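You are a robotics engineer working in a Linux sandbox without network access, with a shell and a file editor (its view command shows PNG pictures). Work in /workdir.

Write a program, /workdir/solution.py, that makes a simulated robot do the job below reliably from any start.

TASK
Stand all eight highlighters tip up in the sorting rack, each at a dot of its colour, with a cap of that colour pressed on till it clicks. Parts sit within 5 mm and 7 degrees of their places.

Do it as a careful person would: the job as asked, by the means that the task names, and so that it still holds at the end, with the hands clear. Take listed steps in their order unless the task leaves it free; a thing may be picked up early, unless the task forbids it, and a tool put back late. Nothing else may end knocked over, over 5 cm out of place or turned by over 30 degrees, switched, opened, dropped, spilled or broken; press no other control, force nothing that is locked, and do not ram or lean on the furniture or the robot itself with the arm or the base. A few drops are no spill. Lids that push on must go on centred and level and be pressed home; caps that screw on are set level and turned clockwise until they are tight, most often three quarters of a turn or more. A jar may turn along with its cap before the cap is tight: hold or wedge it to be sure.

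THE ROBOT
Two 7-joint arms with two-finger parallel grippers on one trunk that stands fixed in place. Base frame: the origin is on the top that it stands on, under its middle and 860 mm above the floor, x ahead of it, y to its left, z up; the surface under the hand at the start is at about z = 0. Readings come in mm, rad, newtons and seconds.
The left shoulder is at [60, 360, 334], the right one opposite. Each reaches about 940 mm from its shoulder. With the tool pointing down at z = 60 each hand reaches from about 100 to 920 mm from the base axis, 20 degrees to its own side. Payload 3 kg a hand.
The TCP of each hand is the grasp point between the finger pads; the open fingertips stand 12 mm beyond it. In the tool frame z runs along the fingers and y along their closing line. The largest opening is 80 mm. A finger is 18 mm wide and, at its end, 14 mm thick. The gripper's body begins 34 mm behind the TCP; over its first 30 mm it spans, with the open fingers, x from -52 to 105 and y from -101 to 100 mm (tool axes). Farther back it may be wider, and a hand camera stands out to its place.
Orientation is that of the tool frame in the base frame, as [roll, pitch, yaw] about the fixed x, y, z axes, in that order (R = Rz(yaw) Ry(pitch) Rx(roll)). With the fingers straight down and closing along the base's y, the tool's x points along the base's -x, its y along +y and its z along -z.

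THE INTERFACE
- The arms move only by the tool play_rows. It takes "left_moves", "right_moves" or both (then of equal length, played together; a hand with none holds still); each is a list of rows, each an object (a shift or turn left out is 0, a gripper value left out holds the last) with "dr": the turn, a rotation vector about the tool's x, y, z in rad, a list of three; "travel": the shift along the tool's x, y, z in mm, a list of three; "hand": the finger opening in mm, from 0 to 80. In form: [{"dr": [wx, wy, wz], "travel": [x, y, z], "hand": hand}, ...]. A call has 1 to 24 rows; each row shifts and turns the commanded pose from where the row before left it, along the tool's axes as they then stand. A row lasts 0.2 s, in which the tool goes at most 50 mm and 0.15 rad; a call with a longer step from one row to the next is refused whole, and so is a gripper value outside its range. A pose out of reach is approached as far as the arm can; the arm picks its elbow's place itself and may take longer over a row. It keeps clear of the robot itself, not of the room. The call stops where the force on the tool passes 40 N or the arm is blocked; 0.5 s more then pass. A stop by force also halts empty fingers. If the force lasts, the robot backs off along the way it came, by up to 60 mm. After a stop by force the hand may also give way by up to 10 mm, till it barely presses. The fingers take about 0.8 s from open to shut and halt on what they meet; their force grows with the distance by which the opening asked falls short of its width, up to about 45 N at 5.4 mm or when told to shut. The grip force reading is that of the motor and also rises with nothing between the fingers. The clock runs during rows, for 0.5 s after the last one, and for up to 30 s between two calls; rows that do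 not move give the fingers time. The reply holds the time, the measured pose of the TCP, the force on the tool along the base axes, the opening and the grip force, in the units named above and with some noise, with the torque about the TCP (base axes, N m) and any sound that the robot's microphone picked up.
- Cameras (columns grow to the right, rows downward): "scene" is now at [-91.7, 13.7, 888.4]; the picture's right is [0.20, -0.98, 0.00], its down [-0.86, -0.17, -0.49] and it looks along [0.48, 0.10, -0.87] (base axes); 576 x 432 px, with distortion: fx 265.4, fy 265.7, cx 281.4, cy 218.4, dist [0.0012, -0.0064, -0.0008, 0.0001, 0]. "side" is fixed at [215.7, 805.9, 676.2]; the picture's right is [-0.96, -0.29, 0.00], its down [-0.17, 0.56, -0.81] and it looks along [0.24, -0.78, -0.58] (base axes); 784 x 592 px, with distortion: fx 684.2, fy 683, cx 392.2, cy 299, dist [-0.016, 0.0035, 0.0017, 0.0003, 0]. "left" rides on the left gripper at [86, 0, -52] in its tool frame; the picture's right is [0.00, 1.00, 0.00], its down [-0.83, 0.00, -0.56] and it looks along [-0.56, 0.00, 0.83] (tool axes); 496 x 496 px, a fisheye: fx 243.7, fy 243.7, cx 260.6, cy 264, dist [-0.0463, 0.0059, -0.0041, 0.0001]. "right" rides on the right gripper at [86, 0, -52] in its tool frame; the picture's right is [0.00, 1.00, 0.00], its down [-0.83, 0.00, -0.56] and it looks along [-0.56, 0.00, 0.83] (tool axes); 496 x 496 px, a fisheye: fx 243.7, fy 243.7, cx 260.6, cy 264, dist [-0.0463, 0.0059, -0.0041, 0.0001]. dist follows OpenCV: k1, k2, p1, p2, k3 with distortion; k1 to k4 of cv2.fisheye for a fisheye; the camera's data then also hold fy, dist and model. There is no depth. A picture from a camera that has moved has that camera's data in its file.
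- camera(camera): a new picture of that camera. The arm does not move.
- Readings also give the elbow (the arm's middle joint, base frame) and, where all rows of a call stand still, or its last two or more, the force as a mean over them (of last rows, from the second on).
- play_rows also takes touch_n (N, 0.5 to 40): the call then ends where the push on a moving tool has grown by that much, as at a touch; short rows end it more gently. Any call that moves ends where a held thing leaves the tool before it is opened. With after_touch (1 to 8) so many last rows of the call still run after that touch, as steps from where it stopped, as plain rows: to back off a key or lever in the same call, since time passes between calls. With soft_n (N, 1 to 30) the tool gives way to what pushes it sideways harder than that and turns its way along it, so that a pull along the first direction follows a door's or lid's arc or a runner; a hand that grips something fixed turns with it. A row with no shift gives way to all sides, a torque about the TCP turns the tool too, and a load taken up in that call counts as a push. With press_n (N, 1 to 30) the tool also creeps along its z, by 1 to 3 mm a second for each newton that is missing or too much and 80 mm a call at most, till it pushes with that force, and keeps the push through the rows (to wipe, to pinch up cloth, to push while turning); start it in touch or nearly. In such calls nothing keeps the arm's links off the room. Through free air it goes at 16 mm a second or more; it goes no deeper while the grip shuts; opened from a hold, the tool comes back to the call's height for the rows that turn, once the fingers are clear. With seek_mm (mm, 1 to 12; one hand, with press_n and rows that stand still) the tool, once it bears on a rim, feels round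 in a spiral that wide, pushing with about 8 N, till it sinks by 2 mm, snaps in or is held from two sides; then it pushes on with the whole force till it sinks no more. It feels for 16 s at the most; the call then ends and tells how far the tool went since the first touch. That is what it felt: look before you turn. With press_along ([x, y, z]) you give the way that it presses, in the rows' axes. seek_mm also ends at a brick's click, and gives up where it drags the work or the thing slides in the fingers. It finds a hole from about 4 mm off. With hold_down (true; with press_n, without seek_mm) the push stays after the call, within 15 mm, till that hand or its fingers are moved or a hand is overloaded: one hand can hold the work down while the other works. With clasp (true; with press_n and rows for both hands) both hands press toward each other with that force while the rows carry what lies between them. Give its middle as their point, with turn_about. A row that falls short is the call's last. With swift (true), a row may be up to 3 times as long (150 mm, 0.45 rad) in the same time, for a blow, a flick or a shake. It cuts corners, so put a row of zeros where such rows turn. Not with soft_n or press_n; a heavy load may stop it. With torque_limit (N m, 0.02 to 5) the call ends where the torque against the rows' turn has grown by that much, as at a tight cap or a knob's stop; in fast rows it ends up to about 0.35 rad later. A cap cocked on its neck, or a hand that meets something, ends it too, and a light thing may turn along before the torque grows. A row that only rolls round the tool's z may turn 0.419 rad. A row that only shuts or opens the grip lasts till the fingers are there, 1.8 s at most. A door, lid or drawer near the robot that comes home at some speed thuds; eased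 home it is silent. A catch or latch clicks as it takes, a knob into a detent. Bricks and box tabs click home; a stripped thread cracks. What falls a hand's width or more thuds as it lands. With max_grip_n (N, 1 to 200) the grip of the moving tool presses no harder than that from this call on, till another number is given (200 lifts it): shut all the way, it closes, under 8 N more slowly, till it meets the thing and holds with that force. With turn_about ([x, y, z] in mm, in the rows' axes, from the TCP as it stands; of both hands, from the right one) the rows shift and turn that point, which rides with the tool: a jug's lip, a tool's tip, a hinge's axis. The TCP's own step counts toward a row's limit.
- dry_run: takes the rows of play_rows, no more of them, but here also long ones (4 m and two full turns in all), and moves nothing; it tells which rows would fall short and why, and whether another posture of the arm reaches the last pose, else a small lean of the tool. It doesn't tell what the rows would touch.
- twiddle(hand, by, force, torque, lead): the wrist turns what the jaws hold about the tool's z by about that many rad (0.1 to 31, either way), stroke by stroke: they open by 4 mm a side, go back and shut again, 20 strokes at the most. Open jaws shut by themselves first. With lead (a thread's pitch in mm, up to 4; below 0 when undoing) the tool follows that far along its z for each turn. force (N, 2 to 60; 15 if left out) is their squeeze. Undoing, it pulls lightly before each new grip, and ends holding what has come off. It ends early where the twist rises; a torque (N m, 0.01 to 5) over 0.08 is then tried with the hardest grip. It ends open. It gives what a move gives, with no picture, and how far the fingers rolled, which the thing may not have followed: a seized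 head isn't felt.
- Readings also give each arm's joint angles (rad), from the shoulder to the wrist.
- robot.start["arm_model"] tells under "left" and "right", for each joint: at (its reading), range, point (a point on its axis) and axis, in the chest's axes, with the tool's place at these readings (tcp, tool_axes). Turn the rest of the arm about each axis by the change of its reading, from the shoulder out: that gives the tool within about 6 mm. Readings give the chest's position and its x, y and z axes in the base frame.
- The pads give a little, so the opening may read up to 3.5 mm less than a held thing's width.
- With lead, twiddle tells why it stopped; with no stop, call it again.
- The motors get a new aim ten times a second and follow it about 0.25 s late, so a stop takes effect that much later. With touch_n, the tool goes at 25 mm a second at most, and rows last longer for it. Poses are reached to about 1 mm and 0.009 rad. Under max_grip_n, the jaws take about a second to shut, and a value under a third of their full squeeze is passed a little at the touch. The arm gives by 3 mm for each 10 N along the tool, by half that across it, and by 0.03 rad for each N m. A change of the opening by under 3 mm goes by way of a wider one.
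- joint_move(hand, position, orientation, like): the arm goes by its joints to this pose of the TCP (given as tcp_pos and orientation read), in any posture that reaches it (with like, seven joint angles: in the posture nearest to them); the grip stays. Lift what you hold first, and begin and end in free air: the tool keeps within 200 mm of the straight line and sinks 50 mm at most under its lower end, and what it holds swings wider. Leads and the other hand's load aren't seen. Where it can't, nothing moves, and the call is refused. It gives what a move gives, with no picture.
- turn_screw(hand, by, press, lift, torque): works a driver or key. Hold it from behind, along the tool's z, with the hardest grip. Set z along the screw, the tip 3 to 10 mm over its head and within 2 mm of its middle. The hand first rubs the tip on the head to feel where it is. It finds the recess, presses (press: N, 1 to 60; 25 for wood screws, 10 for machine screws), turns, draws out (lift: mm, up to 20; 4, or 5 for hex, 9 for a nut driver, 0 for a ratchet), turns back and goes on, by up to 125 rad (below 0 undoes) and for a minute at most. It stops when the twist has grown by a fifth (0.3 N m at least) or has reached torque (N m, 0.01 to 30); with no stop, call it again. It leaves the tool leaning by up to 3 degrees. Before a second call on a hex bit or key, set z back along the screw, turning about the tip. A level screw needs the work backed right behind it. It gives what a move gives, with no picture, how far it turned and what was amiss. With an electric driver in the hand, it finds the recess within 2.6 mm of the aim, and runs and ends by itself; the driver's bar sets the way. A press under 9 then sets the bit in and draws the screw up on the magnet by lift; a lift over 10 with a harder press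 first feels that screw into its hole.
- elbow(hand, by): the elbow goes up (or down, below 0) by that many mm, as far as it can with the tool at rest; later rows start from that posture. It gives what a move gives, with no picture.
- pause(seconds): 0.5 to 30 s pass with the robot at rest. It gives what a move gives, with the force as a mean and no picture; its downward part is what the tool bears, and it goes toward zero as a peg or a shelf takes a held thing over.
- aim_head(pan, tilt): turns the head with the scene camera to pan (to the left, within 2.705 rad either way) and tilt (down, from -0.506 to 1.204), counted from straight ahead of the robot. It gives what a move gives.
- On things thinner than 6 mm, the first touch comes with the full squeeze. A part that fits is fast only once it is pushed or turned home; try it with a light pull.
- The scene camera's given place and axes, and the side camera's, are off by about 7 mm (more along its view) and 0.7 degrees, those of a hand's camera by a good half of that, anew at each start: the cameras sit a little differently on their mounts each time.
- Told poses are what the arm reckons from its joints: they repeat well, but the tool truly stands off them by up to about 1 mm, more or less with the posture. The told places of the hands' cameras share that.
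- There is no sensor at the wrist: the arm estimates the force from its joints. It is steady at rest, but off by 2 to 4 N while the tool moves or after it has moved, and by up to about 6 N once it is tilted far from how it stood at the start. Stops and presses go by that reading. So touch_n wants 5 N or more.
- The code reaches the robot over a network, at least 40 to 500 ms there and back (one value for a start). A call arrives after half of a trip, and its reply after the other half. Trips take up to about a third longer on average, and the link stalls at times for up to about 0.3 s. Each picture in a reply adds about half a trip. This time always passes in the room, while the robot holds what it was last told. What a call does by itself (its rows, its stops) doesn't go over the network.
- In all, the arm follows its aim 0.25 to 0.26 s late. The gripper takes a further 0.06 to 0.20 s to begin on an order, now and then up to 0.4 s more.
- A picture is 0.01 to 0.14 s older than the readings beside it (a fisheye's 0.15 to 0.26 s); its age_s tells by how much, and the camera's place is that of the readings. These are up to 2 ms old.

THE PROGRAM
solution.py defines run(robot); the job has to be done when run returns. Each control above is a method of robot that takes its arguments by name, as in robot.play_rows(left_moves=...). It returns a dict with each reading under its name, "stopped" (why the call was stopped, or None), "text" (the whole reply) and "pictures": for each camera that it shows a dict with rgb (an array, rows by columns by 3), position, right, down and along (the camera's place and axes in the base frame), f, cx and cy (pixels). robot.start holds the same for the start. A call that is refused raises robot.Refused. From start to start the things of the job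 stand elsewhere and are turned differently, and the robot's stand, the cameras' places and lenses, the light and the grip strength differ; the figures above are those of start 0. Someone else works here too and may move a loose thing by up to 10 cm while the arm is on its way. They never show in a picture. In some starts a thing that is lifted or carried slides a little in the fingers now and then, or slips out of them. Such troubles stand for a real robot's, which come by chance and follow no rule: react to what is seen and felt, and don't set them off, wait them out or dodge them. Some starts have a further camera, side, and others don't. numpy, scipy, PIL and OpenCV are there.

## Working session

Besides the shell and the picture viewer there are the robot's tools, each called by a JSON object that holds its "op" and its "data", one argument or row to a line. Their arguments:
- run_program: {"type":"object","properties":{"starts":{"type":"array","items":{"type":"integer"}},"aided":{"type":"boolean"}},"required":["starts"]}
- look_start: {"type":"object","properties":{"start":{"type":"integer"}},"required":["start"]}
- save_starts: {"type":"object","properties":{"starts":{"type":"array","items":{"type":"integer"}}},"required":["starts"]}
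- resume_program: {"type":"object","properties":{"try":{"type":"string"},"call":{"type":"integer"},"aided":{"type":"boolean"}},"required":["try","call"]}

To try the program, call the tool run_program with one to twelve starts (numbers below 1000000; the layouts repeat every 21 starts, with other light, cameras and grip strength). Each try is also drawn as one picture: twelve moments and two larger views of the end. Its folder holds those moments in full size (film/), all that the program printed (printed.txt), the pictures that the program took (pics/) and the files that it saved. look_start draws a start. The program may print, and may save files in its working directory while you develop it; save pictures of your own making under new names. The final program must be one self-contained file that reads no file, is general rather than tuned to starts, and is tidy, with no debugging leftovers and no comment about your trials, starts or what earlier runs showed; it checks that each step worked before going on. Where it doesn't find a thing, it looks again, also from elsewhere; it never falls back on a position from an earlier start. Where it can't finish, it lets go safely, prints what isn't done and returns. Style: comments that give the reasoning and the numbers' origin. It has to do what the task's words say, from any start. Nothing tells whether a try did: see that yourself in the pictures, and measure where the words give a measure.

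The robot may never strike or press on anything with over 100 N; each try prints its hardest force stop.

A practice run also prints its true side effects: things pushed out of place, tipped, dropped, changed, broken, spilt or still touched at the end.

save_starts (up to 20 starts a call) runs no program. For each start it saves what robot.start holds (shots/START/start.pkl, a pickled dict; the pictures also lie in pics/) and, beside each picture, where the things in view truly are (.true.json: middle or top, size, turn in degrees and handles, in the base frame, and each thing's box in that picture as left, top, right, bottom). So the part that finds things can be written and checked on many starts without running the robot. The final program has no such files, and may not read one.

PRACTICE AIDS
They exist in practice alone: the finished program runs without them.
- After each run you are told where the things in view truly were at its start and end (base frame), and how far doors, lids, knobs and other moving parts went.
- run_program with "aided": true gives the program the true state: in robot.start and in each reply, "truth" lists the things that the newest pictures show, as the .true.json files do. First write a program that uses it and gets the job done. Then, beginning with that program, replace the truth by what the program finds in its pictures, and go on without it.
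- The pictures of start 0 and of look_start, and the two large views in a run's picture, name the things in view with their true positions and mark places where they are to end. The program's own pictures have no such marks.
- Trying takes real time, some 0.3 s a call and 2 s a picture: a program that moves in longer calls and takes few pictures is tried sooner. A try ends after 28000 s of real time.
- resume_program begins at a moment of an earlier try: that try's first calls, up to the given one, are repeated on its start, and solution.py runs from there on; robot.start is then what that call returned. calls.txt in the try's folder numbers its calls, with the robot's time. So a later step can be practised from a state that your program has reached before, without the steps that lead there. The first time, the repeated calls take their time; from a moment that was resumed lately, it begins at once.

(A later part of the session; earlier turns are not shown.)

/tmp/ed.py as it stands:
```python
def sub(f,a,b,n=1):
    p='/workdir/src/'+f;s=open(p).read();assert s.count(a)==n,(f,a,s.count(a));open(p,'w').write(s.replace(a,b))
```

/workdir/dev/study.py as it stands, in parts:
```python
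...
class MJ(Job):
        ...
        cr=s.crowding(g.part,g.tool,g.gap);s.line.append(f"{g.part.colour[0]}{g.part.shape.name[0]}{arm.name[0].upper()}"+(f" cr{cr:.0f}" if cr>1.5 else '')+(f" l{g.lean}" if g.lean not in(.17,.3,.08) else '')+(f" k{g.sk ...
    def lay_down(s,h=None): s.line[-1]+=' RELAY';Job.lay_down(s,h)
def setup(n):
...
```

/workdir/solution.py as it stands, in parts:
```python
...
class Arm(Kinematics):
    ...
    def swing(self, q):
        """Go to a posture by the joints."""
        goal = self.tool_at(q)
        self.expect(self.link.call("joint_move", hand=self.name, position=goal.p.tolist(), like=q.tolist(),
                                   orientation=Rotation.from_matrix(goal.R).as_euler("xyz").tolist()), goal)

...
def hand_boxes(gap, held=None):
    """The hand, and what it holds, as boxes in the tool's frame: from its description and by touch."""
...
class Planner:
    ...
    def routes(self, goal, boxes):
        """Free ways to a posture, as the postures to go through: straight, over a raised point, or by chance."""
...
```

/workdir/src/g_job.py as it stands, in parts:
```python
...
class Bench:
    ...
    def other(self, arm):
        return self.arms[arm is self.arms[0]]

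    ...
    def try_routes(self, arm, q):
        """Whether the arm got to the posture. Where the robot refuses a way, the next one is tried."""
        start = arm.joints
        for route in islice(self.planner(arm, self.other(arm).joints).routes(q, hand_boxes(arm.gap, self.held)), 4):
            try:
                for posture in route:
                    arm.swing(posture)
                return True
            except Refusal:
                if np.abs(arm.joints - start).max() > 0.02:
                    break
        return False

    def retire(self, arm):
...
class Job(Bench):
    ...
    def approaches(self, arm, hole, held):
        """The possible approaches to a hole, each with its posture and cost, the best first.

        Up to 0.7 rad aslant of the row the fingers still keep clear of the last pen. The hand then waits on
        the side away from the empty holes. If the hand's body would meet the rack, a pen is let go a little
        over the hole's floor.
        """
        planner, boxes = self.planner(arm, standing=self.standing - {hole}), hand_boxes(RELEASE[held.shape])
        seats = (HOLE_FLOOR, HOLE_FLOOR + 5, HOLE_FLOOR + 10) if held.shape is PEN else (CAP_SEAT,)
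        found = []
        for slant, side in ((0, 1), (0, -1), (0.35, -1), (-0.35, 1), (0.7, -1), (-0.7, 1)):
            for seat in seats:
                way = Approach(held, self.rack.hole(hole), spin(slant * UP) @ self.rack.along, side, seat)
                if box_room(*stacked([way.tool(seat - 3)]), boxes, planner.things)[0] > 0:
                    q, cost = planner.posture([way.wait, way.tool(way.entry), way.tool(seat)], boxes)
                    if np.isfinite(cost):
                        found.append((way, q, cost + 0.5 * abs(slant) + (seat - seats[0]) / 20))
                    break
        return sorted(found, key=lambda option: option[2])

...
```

```bash
cd /workdir && rm -rf src_v5 && cp -r src src_v5 && cat > /tmp/e2.py <<'E'
import sys; sys.path.insert(0,'/tmp')
from ed import sub
sub('g_job.py','''        the side away from the empty holes. If the hand's body would meet the rack, a pen is let go a little
        over the hole's floor.
''','''        the side away from the empty holes. If the hand's body or the wrist would come too low, a pen is let go
        a little over the hole's floor.
''')
sub('g_job.py','''                        found.append((way, q, cost + 0.5 * abs(slant) + (seat - seats[0]) / 20))
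                    break
''','''                        found.append((way, q, cost + 0.5 * abs(slant) + (seat - seats[0]) / 10))
                        break
''')
sub('g_job.py','''        """Whether the arm got to the posture. Where the robot refuses a way, the next one is tried."""
        start = arm.joints
        for route in islice(self.planner(arm, self.other(arm).joints).routes(q, hand_boxes(arm.gap, self.held)), 4):
            try:
                for posture in route:
                    arm.swing(posture)
                return True
            except Refusal:
                if np.abs(arm.joints - start).max() > 0.02:
                    break
        return False
''','''        """Whether the arm got to the posture. Where the robot refuses a way, the next one is tried; if it
        refuses only a later leg, new ways are planned from where the arm then is."""
        planner, boxes = self.planner(arm, self.other(arm).joints), hand_boxes(arm.gap, self.held)
        for _ in range(3):
            start = arm.joints
            for route in islice(planner.routes(q, boxes), 6):
                try:
                    for posture in route:
                        arm.swing(posture)
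                    return True
                except Refusal:
                    if np.abs(arm.joints - start).max() > 0.02:
                        break
            else:
                break
        return False
''')
E
python /tmp/e2.py && ./build.sh && awk 'length>120' solution.py
sed -i "s/^    def lay_down(s,h=None)/    def push_in(s,way): s.line[-1]+=f' s{way.seat:.0f}'*(way.seat>8);Job.push_in(s,way)\n&/" dev/study.py
(python dev/study.py "range(0,21,2)" > /tmp/s0.txt 2>&1 & python dev/study.py "range(1,21,2)" > /tmp/s1.txt 2>&1; wait); cat /tmp/s0.txt /tmp/s1.txt | cut -c1-260
```

```text
1667 solution.py
0 16 ..... xx....... 23s jm75 ppL|pcL|ypL|ycL|rpL|rcL|gpR|gcR|ypR|ycL|gpR|gcL|ppL|pcR|rpR|rcR B RELAY|rcR
2 16 ..... ......... 25s jm77 ppL s13|pcL|ypL|ycL|rpL|rcL|gpR|gcR|ypR|ycL|ppL l0.0 RELAY|gpR|gcL|ppL|pcR|rpR|rcR B RELAY|rcR
4 16 ..... ......... 22s jm82 ppL|pcR|ypR|ycL|rpL|rcL|gpR|gcR|ypL|ycL|gpR|gcL|ppL|pcL|rpL|rcR
6 16 ..... ......... 41s jm96 ppR|pcR|ypR|ycR l0.0 k0.5 B RELAY|ycR|rpR|rcR cr4|gpR|gcR|ypL|ycL l-0.3 k0.5 B RELAY|ycR|gpR RELAY|gpR|gcL|ppR s13|pcR k0.5 RELAY|pcR|rpL|rcR B RELAY|rcL
8 16 ..... ......... 21s jm78 ppL|pcL|ypL|ycL|rpL|rcL|gpR|gcR|ypR|ycL|gpR|gcL|ppL|pcR|rpR|rcR
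10 16 ..... xx....... 32s jm90 ppR|pcR|ypR|ycR|rpR|rcR|gpR|gcR|ypL|ycR k-0.5 B RELAY|ycR|gpR|gcL|ppR|pcR k0.5 RELAY|pcR|rpL|rcR l0.42 B RELAY|rcL
12 16 ..... ......... 26s jm80 ppL|pcL|ypL|ycL|rpL|rcL|gpR|gcR|ypR|ycR|gpR|gcL|ppL|pcR|rpL|rcR B RELAY|rcR
14 16 ..... ......... 30s jm78 ppL|pcL|ypL|ycL|rpL|rcL|gpR s13|gcR|ypR|ycL|gpR RELAY|gpR|gcL|ppR|pcR|rpR|rcR
16 16 ..... xx....... 31s jm75 ppL|pcL|ypL|ycL|rpL|rcL|gpR|gcR|ypR|ycR cr2|ppR l0.0 RELAY|gpR|gcL|ppL|pcR|rpR|rcR l0.0 B RELAY|rcR
18 16 ..... ......... 29s jm81 ppL|pcL|ypL|ycL|rpR|rcR|gpR|gcR|ypR|ycL cr3|ppL l-0.3 RELAY|gpR|gcL|ppR|pcR|rpL|rcL
20 16 ..... xx....... 29s jm73 ppL|pcL|ypL|ycL|rpL|rcL|gpR|gcR|ypR|ycL|gpR|gcL|ppR|pcR|rpR|rcR B RELAY|rcR
1 16 ..... ......... 29s jm82 ppR|pcL|ypL|ycL|rpL|rcL|gpR|gcR|ypR|ycR|ppR l0.0 RELAY|gpR k0.5 RELAY|gpR|gcL|ppL|pcR|rpR|rcR B RELAY|rcR
3 16 ..... ......... 21s jm78 ppL|pcL|ypL|ycL|rpL|rcL|gpR|gcL|ypR|ycL cr2|gpR|gcR|ppL|pcR|rpR|rcR
5 16 ..... .x....... 21s jm72 ppL|pcL|ypL|ycL|rpL|rcL|gpR|gcR|ypR|ycR|gpR|gcL|ppR|pcR|rpR|rcR B RELAY|rcR
7 16 ..... xx....... 26s jm77 ppL|pcL|ypL|ycL|rpL|rcL|gpR|gcR|ypR|ycL|ppL l-0.3 B RELAY|gpR|gcL|ppL|pcR|rpR|rcR B RELAY|rcR
9 16 ..... xx....... 23s jm75 ppL|pcL|ypL|ycL|rpL|rcL|gpR|gcR|ypR|ycL|gpR|gcL|ppL|pcR|rpR|rcR
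11 16 ..... ......... 22s jm93 ppL|pcR|ypL|ycL|rpL s13|rcR cr3|gpL|gcL|ypR s13|ycR|gpR|gcR|ppL s13|pcL|rpR|rcR l0.0 B RELAY|rcR
13 16 ..... ......... 38s jm93 ppR|pcR|ypR|ycR|rpL|rcR|gpR|gcR|ypL|ycR|gpR|gcL|ppR|pcR k0.5 RELAY|pcR|rpR l0.0 B RELAY|rpL|rcR l0.42 B RELAY|rcL
15 16 ..... xx....... 28s jm77 ppL|pcL|ypL|ycL|rpL|rcL|gpR|gcL|ypR|ycL|gpR|gcR|ppL|pcR|rpR|rcR B RELAY|rcR
17 16 ..... ......... 33s jm82 ppR s13|pcL|ypL|ycL|rpL|rcL|gpR|gcR|ypR|ycL|ppL l0.0 RELAY|gpR|gcL|ppR|pcR|rpR|rcR B RELAY|rcR
19 16 ..... ......... 27s jm78 ppL s13|pcR|ypR|ycR|rpR|rcR|gpR|gcR|ypL|ycL|gpR|gcL|ppL s13|pcL|rpL|rcL
```

{"op": "run_program", "data": {
  "starts": [336018,357019,378020,399011,420013,441001]
}}

```text
start 336018: the program ran to its end; ended at 717 s after 398 calls; force stops 0; side effects: none; picture: runs/027_start336018/film.png
truly, at the start (base frame, mm): highlighter middle [483.0, 27.0, 7.0], turned 179.0 degrees; highlighter middle [307.0, 157.0, 7.0], turned 1.0 degrees; highlighter middle [337.0, 25.0, 7.0], turned 177.0 degrees; highlighter middle [386.0, 207.0, 7.0], turned -180.0 degrees; highlighter middle [534.0, 248.0, 7.0], turned 89.0 degrees; highlighter middle [218.0, 188.0, 7.0], turned -4.0 degrees; highlighter middle [308.0, -31.0, 7.0], turned -88.0 degrees; highlighter middle [482.0, 167.0, 7.0], turned -180.0 degrees; highlighter cap middle [435.0, 108.0, 8.0], turned -178.0 degrees; highlighter cap middle [210.0, -15.0, 8.0], turned 4.0 degrees; highlighter cap middle [320.0, 286.0, 8.0], turned -90.0 degrees; highlighter cap middle [347.0, 117.0, 8.0], turned 3.0 degrees; highlighter cap middle [423.0, 230.0, 8.0], turned -178.0 degrees; highlighter cap middle [484.0, 280.0, 8.0], turned 179.0 degrees; highlighter cap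 middle [258.0, 239.0, 8.0], turned 5.0 degrees; highlighter cap middle [442.0, 297.0, 8.0], turned -177.0 degrees
truly, at the end (base frame, mm): highlighter middle [481.0, -65.0, 72.0], turned -71.0 degrees; highlighter middle [479.0, -133.0, 72.0], turned -10.0 degrees; highlighter middle [481.0, -201.0, 72.0], turned -91.0 degrees; highlighter middle [480.0, -100.0, 72.0], turned -7.0 degrees; highlighter middle [480.0, -236.0, 72.0], turned -90.0 degrees; highlighter middle [480.0, -167.0, 72.0], turned -5.0 degrees; highlighter middle [480.0, -268.0, 72.0], turned -5.0 degrees; highlighter middle [480.0, -31.0, 72.0], turned -5.0 degrees; highlighter cap middle [478.0, -268.0, 128.0], turned -90.0 degrees; highlighter cap middle [478.0, -236.0, 128.0], turned -91.0 degrees; highlighter cap middle [479.0, -201.0, 128.0], turned -92.0 degrees; highlighter cap middle [478.0, -167.0, 128.0], turned -92.0 degrees; highlighter cap middle [477.0, -133.0, 128.0], turned -71.0 degrees; highlighter cap middle [478.0, -99.0, 128.0], turned -91.0 degrees; highlighter cap middle [479.0, -65.0, 128.0], turned -72.0 degrees; highlighter cap middle [478.0, -31.0, 128.0], turned -92.0 degrees
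All eight highlighters stand capped in the rack.

start 357019: the program ran to its end; ended at 703 s after 383 calls; force stops 0; side effects: none; picture: runs/027_start357019/film.png
truly, at the start (base frame, mm): highlighter middle [472.0, 116.0, 7.0], turned 179.0 degrees; highlighter middle [311.0, 200.0, 7.0], turned 0.0 degrees; highlighter middle [320.0, 86.0, 7.0], turned 175.0 degrees; highlighter middle [372.0, 315.0, 7.0], turned -169.0 degrees; highlighter middle [545.0, 299.0, 7.0], turned 94.0 degrees; highlighter middle [227.0, 238.0, 7.0], turned 0.0 degrees; highlighter middle [307.0, 14.0, 7.0], turned -90.0 degrees; highlighter middle [486.0, 225.0, 7.0], turned -180.0 degrees; highlighter cap middle [423.0, 197.0, 8.0], turned -178.0 degrees; highlighter cap middle [210.0, 30.0, 8.0], turned 3.0 degrees; highlighter cap middle [313.0, 348.0, 8.0], turned -92.0 degrees; highlighter cap middle [351.0, 219.0, 8.0], turned 14.0 degrees; highlighter cap middle [437.0, 271.0, 8.0], turned -173.0 degrees; highlighter cap middle [486.0, 349.0, 8.0], turned -177.0 degrees; highlighter cap middle [266.0, 285.0, 8.0], turned 3.0 degrees; highlighter cap middle [447.0, 355.0, 8.0], turned -177.0 degrees
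truly, at the end (base frame, mm): highlighter middle [480.0, -219.0, 72.0], turned -91.0 degrees; highlighter middle [480.0, -83.0, 72.0], turned 16.0 degrees; highlighter middle [481.0, 19.0, 72.0], turned -52.0 degrees; highlighter middle [481.0, -50.0, 72.0], turned 8.0 degrees; highlighter middle [481.0, -185.0, 72.0], turned -91.0 degrees; highlighter middle [481.0, -117.0, 72.0], turned -7.0 degrees; highlighter middle [480.0, -14.0, 72.0], turned -4.0 degrees; highlighter middle [480.0, -150.0, 72.0], turned -12.0 degrees; highlighter cap middle [478.0, -219.0, 128.0], turned -93.0 degrees; highlighter cap middle [478.0, -83.0, 128.0], turned -71.0 degrees; highlighter cap middle [479.0, 18.0, 128.0], turned -52.0 degrees; highlighter cap middle [479.0, -118.0, 128.0], turned -73.0 degrees; highlighter cap middle [478.0, -185.0, 128.0], turned -91.0 degrees; highlighter cap middle [478.0, -49.0, 128.0], turned -93.0 degrees; highlighter cap middle [478.0, -16.0, 128.0], turned -52.0 degrees; highlighter cap middle [478.0, -150.0, 128.0], turned -91.0 degrees
All eight highlighters stand capped in the rack.

start 378020: the program ran to its end; ended at 746 s after 406 calls; force stops 0; side effects: none; picture: runs/027_start378020/film.png
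truly, at the start (base frame, mm): highlighter middle [461.0, 101.0, 7.0], turned 158.0 degrees; highlighter middle [316.0, 201.0, 7.0], turned 2.0 degrees; highlighter middle [205.0, 93.0, 7.0], turned 167.0 degrees; highlighter middle [382.0, 225.0, 7.0], turned -170.0 degrees; highlighter middle [548.0, 301.0, 7.0], turned 95.0 degrees; highlighter middle [231.0, 220.0, 7.0], turned 0.0 degrees; highlighter middle [332.0, 37.0, 7.0], turned -90.0 degrees; highlighter middle [489.0, 222.0, 7.0], turned -179.0 degrees; highlighter cap middle [445.0, 194.0, 8.0], turned 161.0 degrees; highlighter cap middle [220.0, 28.0, 8.0], turned 5.0 degrees; highlighter cap middle [233.0, 353.0, 8.0], turned -100.0 degrees; highlighter cap middle [358.0, 130.0, 8.0], turned 13.0 degrees; highlighter cap middle [440.0, 271.0, 8.0], turned -172.0 degrees; highlighter cap middle [490.0, 330.0, 8.0], turned -177.0 degrees; highlighter cap middle [293.0, 307.0, 8.0], turned 3.0 degrees; highlighter cap middle [448.0, 352.0, 8.0], turned -176.0 degrees
truly, at the end (base frame, mm): highlighter middle [480.0, -219.0, 72.0], turned -90.0 degrees; highlighter middle [481.0, -185.0, 72.0], turned -3.0 degrees; highlighter middle [479.0, 19.0, 72.0], turned -49.0 degrees; highlighter middle [481.0, -49.0, 72.0], turned 15.0 degrees; highlighter middle [479.0, -83.0, 72.0], turned -90.0 degrees; highlighter middle [480.0, -117.0, 72.0], turned -2.0 degrees; highlighter middle [480.0, -16.0, 72.0], turned 37.0 degrees; highlighter middle [481.0, -152.0, 72.0], turned -5.0 degrees; highlighter cap middle [478.0, -219.0, 128.0], turned -91.0 degrees; highlighter cap middle [478.0, -185.0, 128.0], turned -93.0 degrees; highlighter cap middle [478.0, 18.0, 128.0], turned -51.0 degrees; highlighter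 cap middle [477.0, -118.0, 128.0], turned -71.0 degrees; highlighter cap middle [477.0, -83.0, 128.0], turned -92.0 degrees; highlighter cap middle [479.0, -49.0, 128.0], turned -92.0 degrees; highlighter cap middle [478.0, -17.0, 128.0], turned -52.0 degrees; highlighter cap middle [478.0, -152.0, 128.0], turned -93.0 degrees
All eight highlighters stand capped in the rack.

start 399011: the program ran to its end; ended at 729 s after 422 calls; force stops 0; side effects: none; picture: runs/027_start399011/film.png
truly, at the start (base frame, mm): highlighter middle [402.0, 25.0, 7.0], turned -134.0 degrees; highlighter middle [184.0, -28.0, 7.0], turned 45.0 degrees; highlighter middle [304.0, -106.0, 7.0], turned -141.0 degrees; highlighter middle [199.0, 69.0, 7.0], turned -135.0 degrees; highlighter middle [276.0, 207.0, 7.0], turned 142.0 degrees; highlighter middle [108.0, -83.0, 7.0], turned 46.0 degrees; highlighter middle [344.0, -196.0, 7.0], turned -45.0 degrees; highlighter middle [297.0, 113.0, 7.0], turned -129.0 degrees; highlighter cap middle [309.0, 44.0, 8.0], turned -131.0 degrees; highlighter cap middle [233.0, -219.0, 8.0], turned 48.0 degrees; highlighter cap middle [119.0, 78.0, 8.0], turned -48.0 degrees; highlighter cap middle [236.0, -22.0, 8.0], turned 48.0 degrees; highlighter cap middle [223.0, 108.0, 8.0], turned -125.0 degrees; highlighter cap middle [209.0, 180.0, 8.0], turned -131.0 degrees; highlighter cap middle [125.0, -32.0, 8.0], turned 48.0 degrees; highlighter cap middle [171.0, 163.0, 8.0], turned -126.0 degrees
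truly, at the end (base frame, mm): highlighter middle [601.0, -205.0, 72.0], turned -47.0 degrees; highlighter middle [577.0, -180.0, 72.0], turned 76.0 degrees; highlighter middle [553.0, -157.0, 72.0], turned -84.0 degrees; highlighter middle [481.0, -85.0, 72.0], turned 40.0 degrees; highlighter middle [505.0, -109.0, 72.0], turned -39.0 degrees; highlighter middle [528.0, -132.0, 72.0], turned 75.0 degrees; highlighter middle [457.0, -60.0, 72.0], turned 79.0 degrees; highlighter middle [432.0, -36.0, 72.0], turned 39.0 degrees; highlighter cap middle [599.0, -207.0, 128.0], turned -47.0 degrees; highlighter cap middle [576.0, -182.0, 128.0], turned -7.0 degrees; highlighter cap middle [430.0, -37.0, 128.0], turned -46.0 degrees; highlighter cap middle [527.0, -134.0, 128.0], turned -6.0 degrees; highlighter cap middle [503.0, -110.0, 128.0], turned -46.0 degrees; highlighter cap middle [479.0, -86.0, 128.0], turned -47.0 degrees; highlighter cap middle [456.0, -62.0, 128.0], turned -6.0 degrees; highlighter cap middle [551.0, -158.0, 128.0], turned -48.0 degrees
All eight highlighters stand capped in the rack.

start 420013: the program ran to its end; ended at 804 s after 469 calls; force stops 0; side effects: none; picture: runs/027_start420013/film.png
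truly, at the start (base frame, mm): highlighter middle [416.0, 89.0, 7.0], turned 178.0 degrees; highlighter middle [261.0, 200.0, 7.0], turned 0.0 degrees; highlighter middle [204.0, 86.0, 7.0], turned 179.0 degrees; highlighter middle [332.0, 291.0, 7.0], turned -178.0 degrees; highlighter middle [490.0, 290.0, 7.0], turned 90.0 degrees; highlighter middle [155.0, 239.0, 7.0], turned -7.0 degrees; highlighter middle [298.0, 39.0, 7.0], turned -87.0 degrees; highlighter middle [426.0, 207.0, 7.0], turned -176.0 degrees; highlighter cap middle [368.0, 170.0, 8.0], turned -178.0 degrees; highlighter cap middle [160.0, 30.0, 8.0], turned 3.0 degrees; highlighter cap middle [179.0, 347.0, 8.0], turned -88.0 degrees; highlighter cap middle [296.0, 200.0, 8.0], turned 5.0 degrees; highlighter cap middle [380.0, 270.0, 8.0], turned -177.0 degrees; highlighter cap middle [425.0, 318.0, 8.0], turned 176.0 degrees; highlighter cap middle [242.0, 307.0, 8.0], turned 6.0 degrees; highlighter cap middle [377.0, 334.0, 8.0], turned -173.0 degrees
truly, at the end (base frame, mm): highlighter middle [431.0, -219.0, 72.0], turned -90.0 degrees; highlighter middle [431.0, -185.0, 72.0], turned -6.0 degrees; highlighter middle [429.0, 19.0, 72.0], turned -102.0 degrees; highlighter middle [431.0, -48.0, 72.0], turned -4.0 degrees; highlighter middle [431.0, -83.0, 72.0], turned -90.0 degrees; highlighter middle [431.0, -117.0, 72.0], turned -9.0 degrees; highlighter middle [431.0, -14.0, 72.0], turned 35.0 degrees; highlighter middle [430.0, -151.0, 72.0], turned -10.0 degrees; highlighter cap middle [428.0, -219.0, 128.0], turned -92.0 degrees; highlighter cap middle [429.0, -185.0, 128.0], turned -90.0 degrees; highlighter cap middle [428.0, 17.0, 128.0], turned -28.0 degrees; highlighter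 cap middle [428.0, -118.0, 128.0], turned -72.0 degrees; highlighter cap middle [428.0, -84.0, 128.0], turned -69.0 degrees; highlighter cap middle [428.0, -48.0, 128.0], turned -94.0 degrees; highlighter cap middle [430.0, -17.0, 128.0], turned -15.0 degrees; highlighter cap middle [428.0, -151.0, 128.0], turned -93.0 degrees
All eight highlighters stand capped in the rack.

start 441001: the program ran to its end; ended at 712 s after 437 calls; force stops 0; side effects: none; picture: runs/027_start441001/film.png
truly, at the start (base frame, mm): highlighter middle [488.0, 78.0, 7.0], turned -173.0 degrees; highlighter middle [306.0, 214.0, 7.0], turned 1.0 degrees; highlighter middle [274.0, 97.0, 7.0], turned 177.0 degrees; highlighter middle [389.0, 280.0, 7.0], turned -180.0 degrees; highlighter middle [554.0, 275.0, 7.0], turned 87.0 degrees; highlighter middle [215.0, 266.0, 7.0], turned -11.0 degrees; highlighter middle [336.0, 46.0, 7.0], turned -98.0 degrees; highlighter middle [484.0, 211.0, 7.0], turned 180.0 degrees; highlighter cap middle [428.0, 151.0, 8.0], turned -170.0 degrees; highlighter cap middle [207.0, 42.0, 8.0], turned 4.0 degrees; highlighter cap middle [256.0, 358.0, 8.0], turned -90.0 degrees; highlighter cap middle [350.0, 190.0, 8.0], turned 3.0 degrees; highlighter cap middle [443.0, 261.0, 8.0], turned -180.0 degrees; highlighter cap middle [490.0, 325.0, 8.0], turned 172.0 degrees; highlighter cap middle [333.0, 320.0, 8.0], turned -5.0 degrees; highlighter cap middle [445.0, 341.0, 8.0], turned -177.0 degrees
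truly, at the end (base frame, mm): highlighter middle [481.0, -14.0, 72.0], turned -125.0 degrees; highlighter middle [480.0, -83.0, 72.0], turned 13.0 degrees; highlighter middle [481.0, 20.0, 72.0], turned -50.0 degrees; highlighter middle [481.0, -117.0, 72.0], turned -15.0 degrees; highlighter middle [480.0, -185.0, 72.0], turned -92.0 degrees; highlighter middle [480.0, -49.0, 72.0], turned 24.0 degrees; highlighter middle [481.0, -218.0, 72.0], turned -10.0 degrees; highlighter middle [480.0, -151.0, 72.0], turned -5.0 degrees; highlighter cap middle [478.0, -218.0, 128.0], turned -90.0 degrees; highlighter cap middle [478.0, -83.0, 128.0], turned -72.0 degrees; highlighter cap middle [480.0, 18.0, 128.0], turned -9.0 degrees; highlighter cap middle [479.0, -118.0, 128.0], turned -72.0 degrees; highlighter cap middle [478.0, -185.0, 128.0], turned -92.0 degrees; highlighter cap middle [478.0, -49.0, 128.0], turned -93.0 degrees; highlighter cap middle [479.0, -16.0, 128.0], turned -52.0 degrees; highlighter cap middle [478.0, -151.0, 128.0], turned -91.0 degrees
All eight highlighters stand capped in the rack.
```

{"op": "run_program", "data": {
  "starts": [462002,483017,504014,525000,546006,567015,588010]
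}}

```text
start 462002: the program ran to its end; ended at 851 s after 420 calls; force stops 0; side effects: none; picture: runs/028_start462002/film.png
truly, at the start (base frame, mm): highlighter middle [478.0, 81.0, 7.0], turned -174.0 degrees; highlighter middle [305.0, 188.0, 7.0], turned -2.0 degrees; highlighter middle [289.0, 86.0, 7.0], turned 180.0 degrees; highlighter middle [384.0, 271.0, 7.0], turned -175.0 degrees; highlighter middle [535.0, 275.0, 7.0], turned 88.0 degrees; highlighter middle [226.0, 249.0, 7.0], turned 1.0 degrees; highlighter middle [310.0, 19.0, 7.0], turned -90.0 degrees; highlighter middle [468.0, 206.0, 7.0], turned 176.0 degrees; highlighter cap middle [420.0, 155.0, 8.0], turned -171.0 degrees; highlighter cap middle [200.0, 21.0, 8.0], turned 1.0 degrees; highlighter cap middle [259.0, 346.0, 8.0], turned -87.0 degrees; highlighter cap middle [353.0, 178.0, 8.0], turned 8.0 degrees; highlighter cap middle [424.0, 259.0, 8.0], turned -179.0 degrees; highlighter cap middle [485.0, 361.0, 8.0], turned -176.0 degrees; highlighter cap middle [270.0, 290.0, 8.0], turned 3.0 degrees; highlighter cap middle [438.0, 339.0, 8.0], turned 179.0 degrees
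truly, at the end (base frame, mm): highlighter middle [481.0, -15.0, 72.0], turned -68.0 degrees; highlighter middle [481.0, -83.0, 72.0], turned 14.0 degrees; highlighter middle [480.0, 20.0, 72.0], turned -49.0 degrees; highlighter middle [481.0, -50.0, 72.0], turned 7.0 degrees; highlighter middle [481.0, -185.0, 72.0], turned -89.0 degrees; highlighter middle [481.0, -117.0, 72.0], turned -9.0 degrees; highlighter middle [480.0, -220.0, 72.0], turned -8.0 degrees; highlighter middle [481.0, -151.0, 72.0], turned -11.0 degrees; highlighter cap middle [478.0, -220.0, 128.0], turned -91.0 degrees; highlighter cap middle [479.0, -185.0, 128.0], turned -92.0 degrees; highlighter cap middle [479.0, 17.0, 128.0], turned -21.0 degrees; highlighter cap middle [479.0, -118.0, 128.0], turned -72.0 degrees; highlighter cap middle [479.0, -84.0, 128.0], turned -71.0 degrees; highlighter cap middle [478.0, -50.0, 128.0], turned -91.0 degrees; highlighter cap middle [479.0, -17.0, 128.0], turned -52.0 degrees; highlighter cap middle [479.0, -151.0, 128.0], turned -92.0 degrees
All eight highlighters stand capped in the rack.

start 483017: the program ran to its end; ended at 684 s after 413 calls; force stops 0; side effects: none; picture: runs/028_start483017/film.png
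truly, at the start (base frame, mm): highlighter middle [493.0, 22.0, 7.0], turned -177.0 degrees; highlighter middle [276.0, 123.0, 7.0], turned 8.0 degrees; highlighter middle [260.0, 31.0, 7.0], turned 179.0 degrees; highlighter middle [384.0, 193.0, 7.0], turned -170.0 degrees; highlighter middle [548.0, 212.0, 7.0], turned 81.0 degrees; highlighter middle [232.0, 162.0, 7.0], turned -3.0 degrees; highlighter middle [336.0, -8.0, 7.0], turned -94.0 degrees; highlighter middle [481.0, 154.0, 7.0], turned 178.0 degrees; highlighter cap middle [439.0, 99.0, 8.0], turned -174.0 degrees; highlighter cap middle [199.0, -60.0, 8.0], turned 11.0 degrees; highlighter cap middle [236.0, 292.0, 8.0], turned -88.0 degrees; highlighter cap middle [361.0, 98.0, 8.0], turned 13.0 degrees; highlighter cap middle [436.0, 209.0, 8.0], turned 174.0 degrees; highlighter cap middle [496.0, 259.0, 8.0], turned -180.0 degrees; highlighter cap middle [316.0, 265.0, 8.0], turned -1.0 degrees; highlighter cap middle [446.0, 285.0, 8.0], turned -179.0 degrees
truly, at the end (base frame, mm): highlighter middle [481.0, -65.0, 72.0], turned -88.0 degrees; highlighter middle [480.0, -133.0, 72.0], turned -2.0 degrees; highlighter middle [481.0, -31.0, 72.0], turned -49.0 degrees; highlighter middle [480.0, -99.0, 72.0], turned -8.0 degrees; highlighter middle [480.0, -235.0, 72.0], turned -84.0 degrees; highlighter middle [481.0, -168.0, 72.0], turned -9.0 degrees; highlighter middle [481.0, -269.0, 72.0], turned -3.0 degrees; highlighter middle [481.0, -201.0, 72.0], turned -6.0 degrees; highlighter cap middle [479.0, -269.0, 128.0], turned -91.0 degrees; highlighter cap middle [478.0, -235.0, 128.0], turned -91.0 degrees; highlighter cap middle [479.0, -32.0, 128.0], turned -52.0 degrees; highlighter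 cap middle [478.0, -167.0, 128.0], turned -92.0 degrees; highlighter cap middle [478.0, -134.0, 128.0], turned -70.0 degrees; highlighter cap middle [478.0, -99.0, 128.0], turned -92.0 degrees; highlighter cap middle [478.0, -66.0, 128.0], turned -72.0 degrees; highlighter cap middle [479.0, -201.0, 128.0], turned -92.0 degrees
All eight highlighters stand capped in the rack.

start 504014: the program ran to its end; ended at 729 s after 409 calls; force stops 0; side effects: none; picture: runs/028_start504014/film.png
truly, at the start (base frame, mm): highlighter middle [476.0, 97.0, 7.0], turned 178.0 degrees; highlighter middle [309.0, 200.0, 7.0], turned -2.0 degrees; highlighter middle [328.0, 109.0, 7.0], turned -179.0 degrees; highlighter middle [385.0, 329.0, 7.0], turned -174.0 degrees; highlighter middle [538.0, 288.0, 7.0], turned 90.0 degrees; highlighter middle [219.0, 271.0, 7.0], turned -5.0 degrees; highlighter middle [351.0, 50.0, 7.0], turned -81.0 degrees; highlighter middle [487.0, 222.0, 7.0], turned -172.0 degrees; highlighter cap middle [429.0, 178.0, 8.0], turned -179.0 degrees; highlighter cap middle [202.0, 34.0, 8.0], turned 1.0 degrees; highlighter cap middle [293.0, 368.0, 8.0], turned -86.0 degrees; highlighter cap middle [356.0, 235.0, 8.0], turned 9.0 degrees; highlighter cap middle [429.0, 268.0, 8.0], turned -177.0 degrees; highlighter cap middle [487.0, 357.0, 8.0], turned 178.0 degrees; highlighter cap middle [269.0, 311.0, 8.0], turned 12.0 degrees; highlighter cap middle [430.0, 345.0, 8.0], turned -169.0 degrees
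truly, at the end (base frame, mm): highlighter middle [481.0, -219.0, 72.0], turned -90.0 degrees; highlighter middle [481.0, -185.0, 72.0], turned -3.0 degrees; highlighter middle [481.0, -151.0, 72.0], turned -90.0 degrees; highlighter middle [481.0, -116.0, 72.0], turned -12.0 degrees; highlighter middle [480.0, -83.0, 72.0], turned -90.0 degrees; highlighter middle [481.0, -50.0, 72.0], turned -4.0 degrees; highlighter middle [481.0, -15.0, 72.0], turned 29.0 degrees; highlighter middle [479.0, 19.0, 72.0], turned -13.0 degrees; highlighter cap middle [478.0, -15.0, 128.0], turned -92.0 degrees; highlighter cap middle [479.0, -185.0, 128.0], turned -91.0 degrees; highlighter cap middle [478.0, 18.0, 128.0], turned -49.0 degrees; highlighter cap middle [478.0, -117.0, 128.0], turned -72.0 degrees; highlighter cap middle [478.0, -83.0, 128.0], turned -92.0 degrees; highlighter cap middle [478.0, -49.0, 128.0], turned -92.0 degrees; highlighter cap middle [479.0, -219.0, 128.0], turned -90.0 degrees; highlighter cap middle [478.0, -151.0, 128.0], turned -90.0 degrees
All eight highlighters stand capped in the rack.

start 525000: the program ran to its end; ended at 674 s after 406 calls; force stops 0; side effects: none; picture: runs/028_start525000/film.png
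truly, at the start (base frame, mm): highlighter middle [487.0, 38.0, 7.0], turned -175.0 degrees; highlighter middle [312.0, 146.0, 7.0], turned -2.0 degrees; highlighter middle [293.0, 36.0, 7.0], turned -174.0 degrees; highlighter middle [390.0, 210.0, 7.0], turned -176.0 degrees; highlighter middle [540.0, 240.0, 7.0], turned 90.0 degrees; highlighter middle [235.0, 185.0, 7.0], turned 1.0 degrees; highlighter middle [237.0, -102.0, 7.0], turned -90.0 degrees; highlighter middle [469.0, 170.0, 7.0], turned 180.0 degrees; highlighter cap middle [430.0, 114.0, 8.0], turned -172.0 degrees; highlighter cap middle [205.0, -20.0, 8.0], turned 1.0 degrees; highlighter cap middle [235.0, 292.0, 8.0], turned -81.0 degrees; highlighter cap middle [356.0, 117.0, 8.0], turned 7.0 degrees; highlighter cap middle [430.0, 220.0, 8.0], turned -177.0 degrees; highlighter cap middle [492.0, 301.0, 8.0], turned -176.0 degrees; highlighter cap middle [199.0, 169.0, 8.0], turned 3.0 degrees; highlighter cap middle [430.0, 300.0, 8.0], turned -177.0 degrees
truly, at the end (base frame, mm): highlighter middle [480.0, -270.0, 72.0], turned -91.0 degrees; highlighter middle [480.0, -133.0, 72.0], turned -7.0 degrees; highlighter middle [481.0, -31.0, 72.0], turned -49.0 degrees; highlighter middle [480.0, -100.0, 72.0], turned 1.0 degrees; highlighter middle [480.0, -235.0, 72.0], turned -91.0 degrees; highlighter middle [480.0, -168.0, 72.0], turned -5.0 degrees; highlighter middle [481.0, -65.0, 72.0], turned -10.0 degrees; highlighter middle [480.0, -202.0, 72.0], turned -16.0 degrees; highlighter cap middle [478.0, -270.0, 128.0], turned -92.0 degrees; highlighter cap middle [478.0, -235.0, 128.0], turned -92.0 degrees; highlighter cap middle [481.0, -33.0, 128.0], turned -4.0 degrees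; highlighter cap middle [478.0, -168.0, 128.0], turned -91.0 degrees; highlighter cap middle [478.0, -134.0, 128.0], turned -71.0 degrees; highlighter cap middle [478.0, -99.0, 128.0], turned -92.0 degrees; highlighter cap middle [478.0, -66.0, 128.0], turned -71.0 degrees; highlighter cap middle [478.0, -201.0, 128.0], turned -92.0 degrees
All eight highlighters stand capped in the rack.

start 546006: the program ran to its end; ended at 964 s after 484 calls; force stops 0; side effects: none; picture: runs/028_start546006/film.png
truly, at the start (base frame, mm): highlighter middle [424.0, 106.0, 7.0], turned 176.0 degrees; highlighter middle [233.0, 166.0, 7.0], turned 3.0 degrees; highlighter middle [307.0, 66.0, 7.0], turned -179.0 degrees; highlighter middle [341.0, 283.0, 7.0], turned 177.0 degrees; highlighter middle [497.0, 303.0, 7.0], turned 91.0 degrees; highlighter middle [170.0, 253.0, 7.0], turned -6.0 degrees; highlighter middle [254.0, 16.0, 7.0], turned -89.0 degrees; highlighter middle [419.0, 220.0, 7.0], turned 180.0 degrees; highlighter cap middle [379.0, 189.0, 8.0], turned 179.0 degrees; highlighter cap middle [142.0, -10.0, 8.0], turned 6.0 degrees; highlighter cap middle [271.0, 325.0, 8.0], turned -86.0 degrees; highlighter cap middle [298.0, 195.0, 8.0], turned 0.0 degrees; highlighter cap middle [388.0, 282.0, 8.0], turned -176.0 degrees; highlighter cap middle [438.0, 337.0, 8.0], turned 177.0 degrees; highlighter cap middle [211.0, 287.0, 8.0], turned 4.0 degrees; highlighter cap middle [380.0, 350.0, 8.0], turned -177.0 degrees
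truly, at the end (base frame, mm): highlighter middle [430.0, -219.0, 72.0], turned -90.0 degrees; highlighter middle [430.0, -185.0, 72.0], turned -3.0 degrees; highlighter middle [431.0, -151.0, 72.0], turned -89.0 degrees; highlighter middle [431.0, -117.0, 72.0], turned -6.0 degrees; highlighter middle [429.0, -83.0, 72.0], turned -90.0 degrees; highlighter middle [430.0, -48.0, 72.0], turned -7.0 degrees; highlighter middle [431.0, -15.0, 72.0], turned 38.0 degrees; highlighter middle [430.0, 19.0, 72.0], turned -12.0 degrees; highlighter cap middle [428.0, -219.0, 128.0], turned -91.0 degrees; highlighter cap middle [430.0, -85.0, 128.0], turned -1.0 degrees; highlighter cap middle [428.0, 20.0, 128.0], turned -113.0 degrees; highlighter cap middle [429.0, -118.0, 128.0], turned -71.0 degrees; highlighter cap middle [428.0, -185.0, 128.0], turned -89.0 degrees; highlighter cap middle [428.0, -48.0, 128.0], turned -92.0 degrees; highlighter cap middle [429.0, -16.0, 128.0], turned -55.0 degrees; highlighter cap middle [428.0, -151.0, 128.0], turned -91.0 degrees
All eight highlighters stand capped in the rack.

start 567015: the program ran to its end; ended at 742 s after 413 calls; force stops 0; side effects: none; picture: runs/028_start567015/film.png
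truly, at the start (base frame, mm): highlighter middle [492.0, 64.0, 7.0], turned -168.0 degrees; highlighter middle [311.0, 150.0, 7.0], turned 0.0 degrees; highlighter middle [253.0, 51.0, 7.0], turned 175.0 degrees; highlighter middle [386.0, 241.0, 7.0], turned 179.0 degrees; highlighter middle [545.0, 229.0, 7.0], turned 87.0 degrees; highlighter middle [229.0, 218.0, 7.0], turned -7.0 degrees; highlighter middle [322.0, -83.0, 7.0], turned -89.0 degrees; highlighter middle [474.0, 175.0, 7.0], turned -176.0 degrees; highlighter cap middle [426.0, 132.0, 8.0], turned -165.0 degrees; highlighter cap middle [210.0, -20.0, 8.0], turned 3.0 degrees; highlighter cap middle [247.0, 313.0, 8.0], turned -92.0 degrees; highlighter cap middle [345.0, 152.0, 8.0], turned 2.0 degrees; highlighter cap middle [435.0, 214.0, 8.0], turned -180.0 degrees; highlighter cap middle [499.0, 297.0, 8.0], turned 176.0 degrees; highlighter cap middle [276.0, 187.0, 8.0], turned 4.0 degrees; highlighter cap middle [427.0, 303.0, 8.0], turned -173.0 degrees
truly, at the end (base frame, mm): highlighter middle [481.0, -270.0, 72.0], turned -90.0 degrees; highlighter middle [481.0, -133.0, 72.0], turned -4.0 degrees; highlighter middle [480.0, -30.0, 72.0], turned -51.0 degrees; highlighter middle [481.0, -99.0, 72.0], turned -12.0 degrees; highlighter middle [480.0, -235.0, 72.0], turned -92.0 degrees; highlighter middle [480.0, -168.0, 72.0], turned -4.0 degrees; highlighter middle [481.0, -64.0, 72.0], turned -3.0 degrees; highlighter middle [480.0, -201.0, 72.0], turned -2.0 degrees; highlighter cap middle [478.0, -269.0, 128.0], turned -91.0 degrees; highlighter cap middle [477.0, -235.0, 128.0], turned -91.0 degrees; highlighter cap middle [481.0, -33.0, 128.0], turned 6.0 degrees; highlighter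 cap middle [479.0, -99.0, 128.0], turned -72.0 degrees; highlighter cap middle [478.0, -133.0, 128.0], turned -92.0 degrees; highlighter cap middle [478.0, -167.0, 128.0], turned -92.0 degrees; highlighter cap middle [478.0, -65.0, 128.0], turned -76.0 degrees; highlighter cap middle [478.0, -201.0, 128.0], turned -92.0 degrees
All eight highlighters stand capped in the rack.

start 588010: the program ran to its end; ended at 770 s after 444 calls; force stops 0; side effects: none; picture: runs/028_start588010/film.png
truly, at the start (base frame, mm): highlighter middle [417.0, 98.0, 7.0], turned -176.0 degrees; highlighter middle [256.0, 206.0, 7.0], turned -1.0 degrees; highlighter middle [259.0, 104.0, 7.0], turned 176.0 degrees; highlighter middle [334.0, 284.0, 7.0], turned -170.0 degrees; highlighter middle [490.0, 290.0, 7.0], turned 90.0 degrees; highlighter middle [177.0, 246.0, 7.0], turned -4.0 degrees; highlighter middle [270.0, 42.0, 7.0], turned -90.0 degrees; highlighter middle [419.0, 213.0, 7.0], turned 173.0 degrees; highlighter cap middle [363.0, 175.0, 8.0], turned -173.0 degrees; highlighter cap middle [151.0, 38.0, 8.0], turned 2.0 degrees; highlighter cap middle [247.0, 365.0, 8.0], turned -91.0 degrees; highlighter cap middle [311.0, 188.0, 8.0], turned 13.0 degrees; highlighter cap middle [380.0, 270.0, 8.0], turned -177.0 degrees; highlighter cap middle [443.0, 337.0, 8.0], turned 179.0 degrees; highlighter cap middle [231.0, 313.0, 8.0], turned 3.0 degrees; highlighter cap middle [395.0, 347.0, 8.0], turned 176.0 degrees
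truly, at the end (base frame, mm): highlighter middle [431.0, -219.0, 72.0], turned -91.0 degrees; highlighter middle [430.0, -186.0, 72.0], turned -14.0 degrees; highlighter middle [430.0, -150.0, 72.0], turned -90.0 degrees; highlighter middle [430.0, -49.0, 72.0], turned -10.0 degrees; highlighter middle [431.0, -83.0, 72.0], turned -90.0 degrees; highlighter middle [431.0, -117.0, 72.0], turned -9.0 degrees; highlighter middle [430.0, -15.0, 72.0], turned 33.0 degrees; highlighter middle [430.0, 18.0, 72.0], turned -5.0 degrees; highlighter cap middle [429.0, -219.0, 128.0], turned -92.0 degrees; highlighter cap middle [429.0, -84.0, 128.0], turned -70.0 degrees; highlighter cap middle [429.0, 17.0, 128.0], turned -47.0 degrees; highlighter cap middle [429.0, -118.0, 128.0], turned -71.0 degrees; highlighter cap middle [427.0, -186.0, 128.0], turned -93.0 degrees; highlighter cap middle [428.0, -49.0, 128.0], turned -93.0 degrees; highlighter cap middle [431.0, -17.0, 128.0], turned 15.0 degrees; highlighter cap middle [428.0, -150.0, 128.0], turned -93.0 degrees
All eight highlighters stand capped in the rack.
```

```bash
cd /workdir && cmp solution.py runs/028_start588010/solution.py && cmp solution.py runs/027_start336018/solution.py && echo "solution.py is the file that was tried" && cp solution.py solution_v6.py
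```

```text
solution.py is the file that was tried
```

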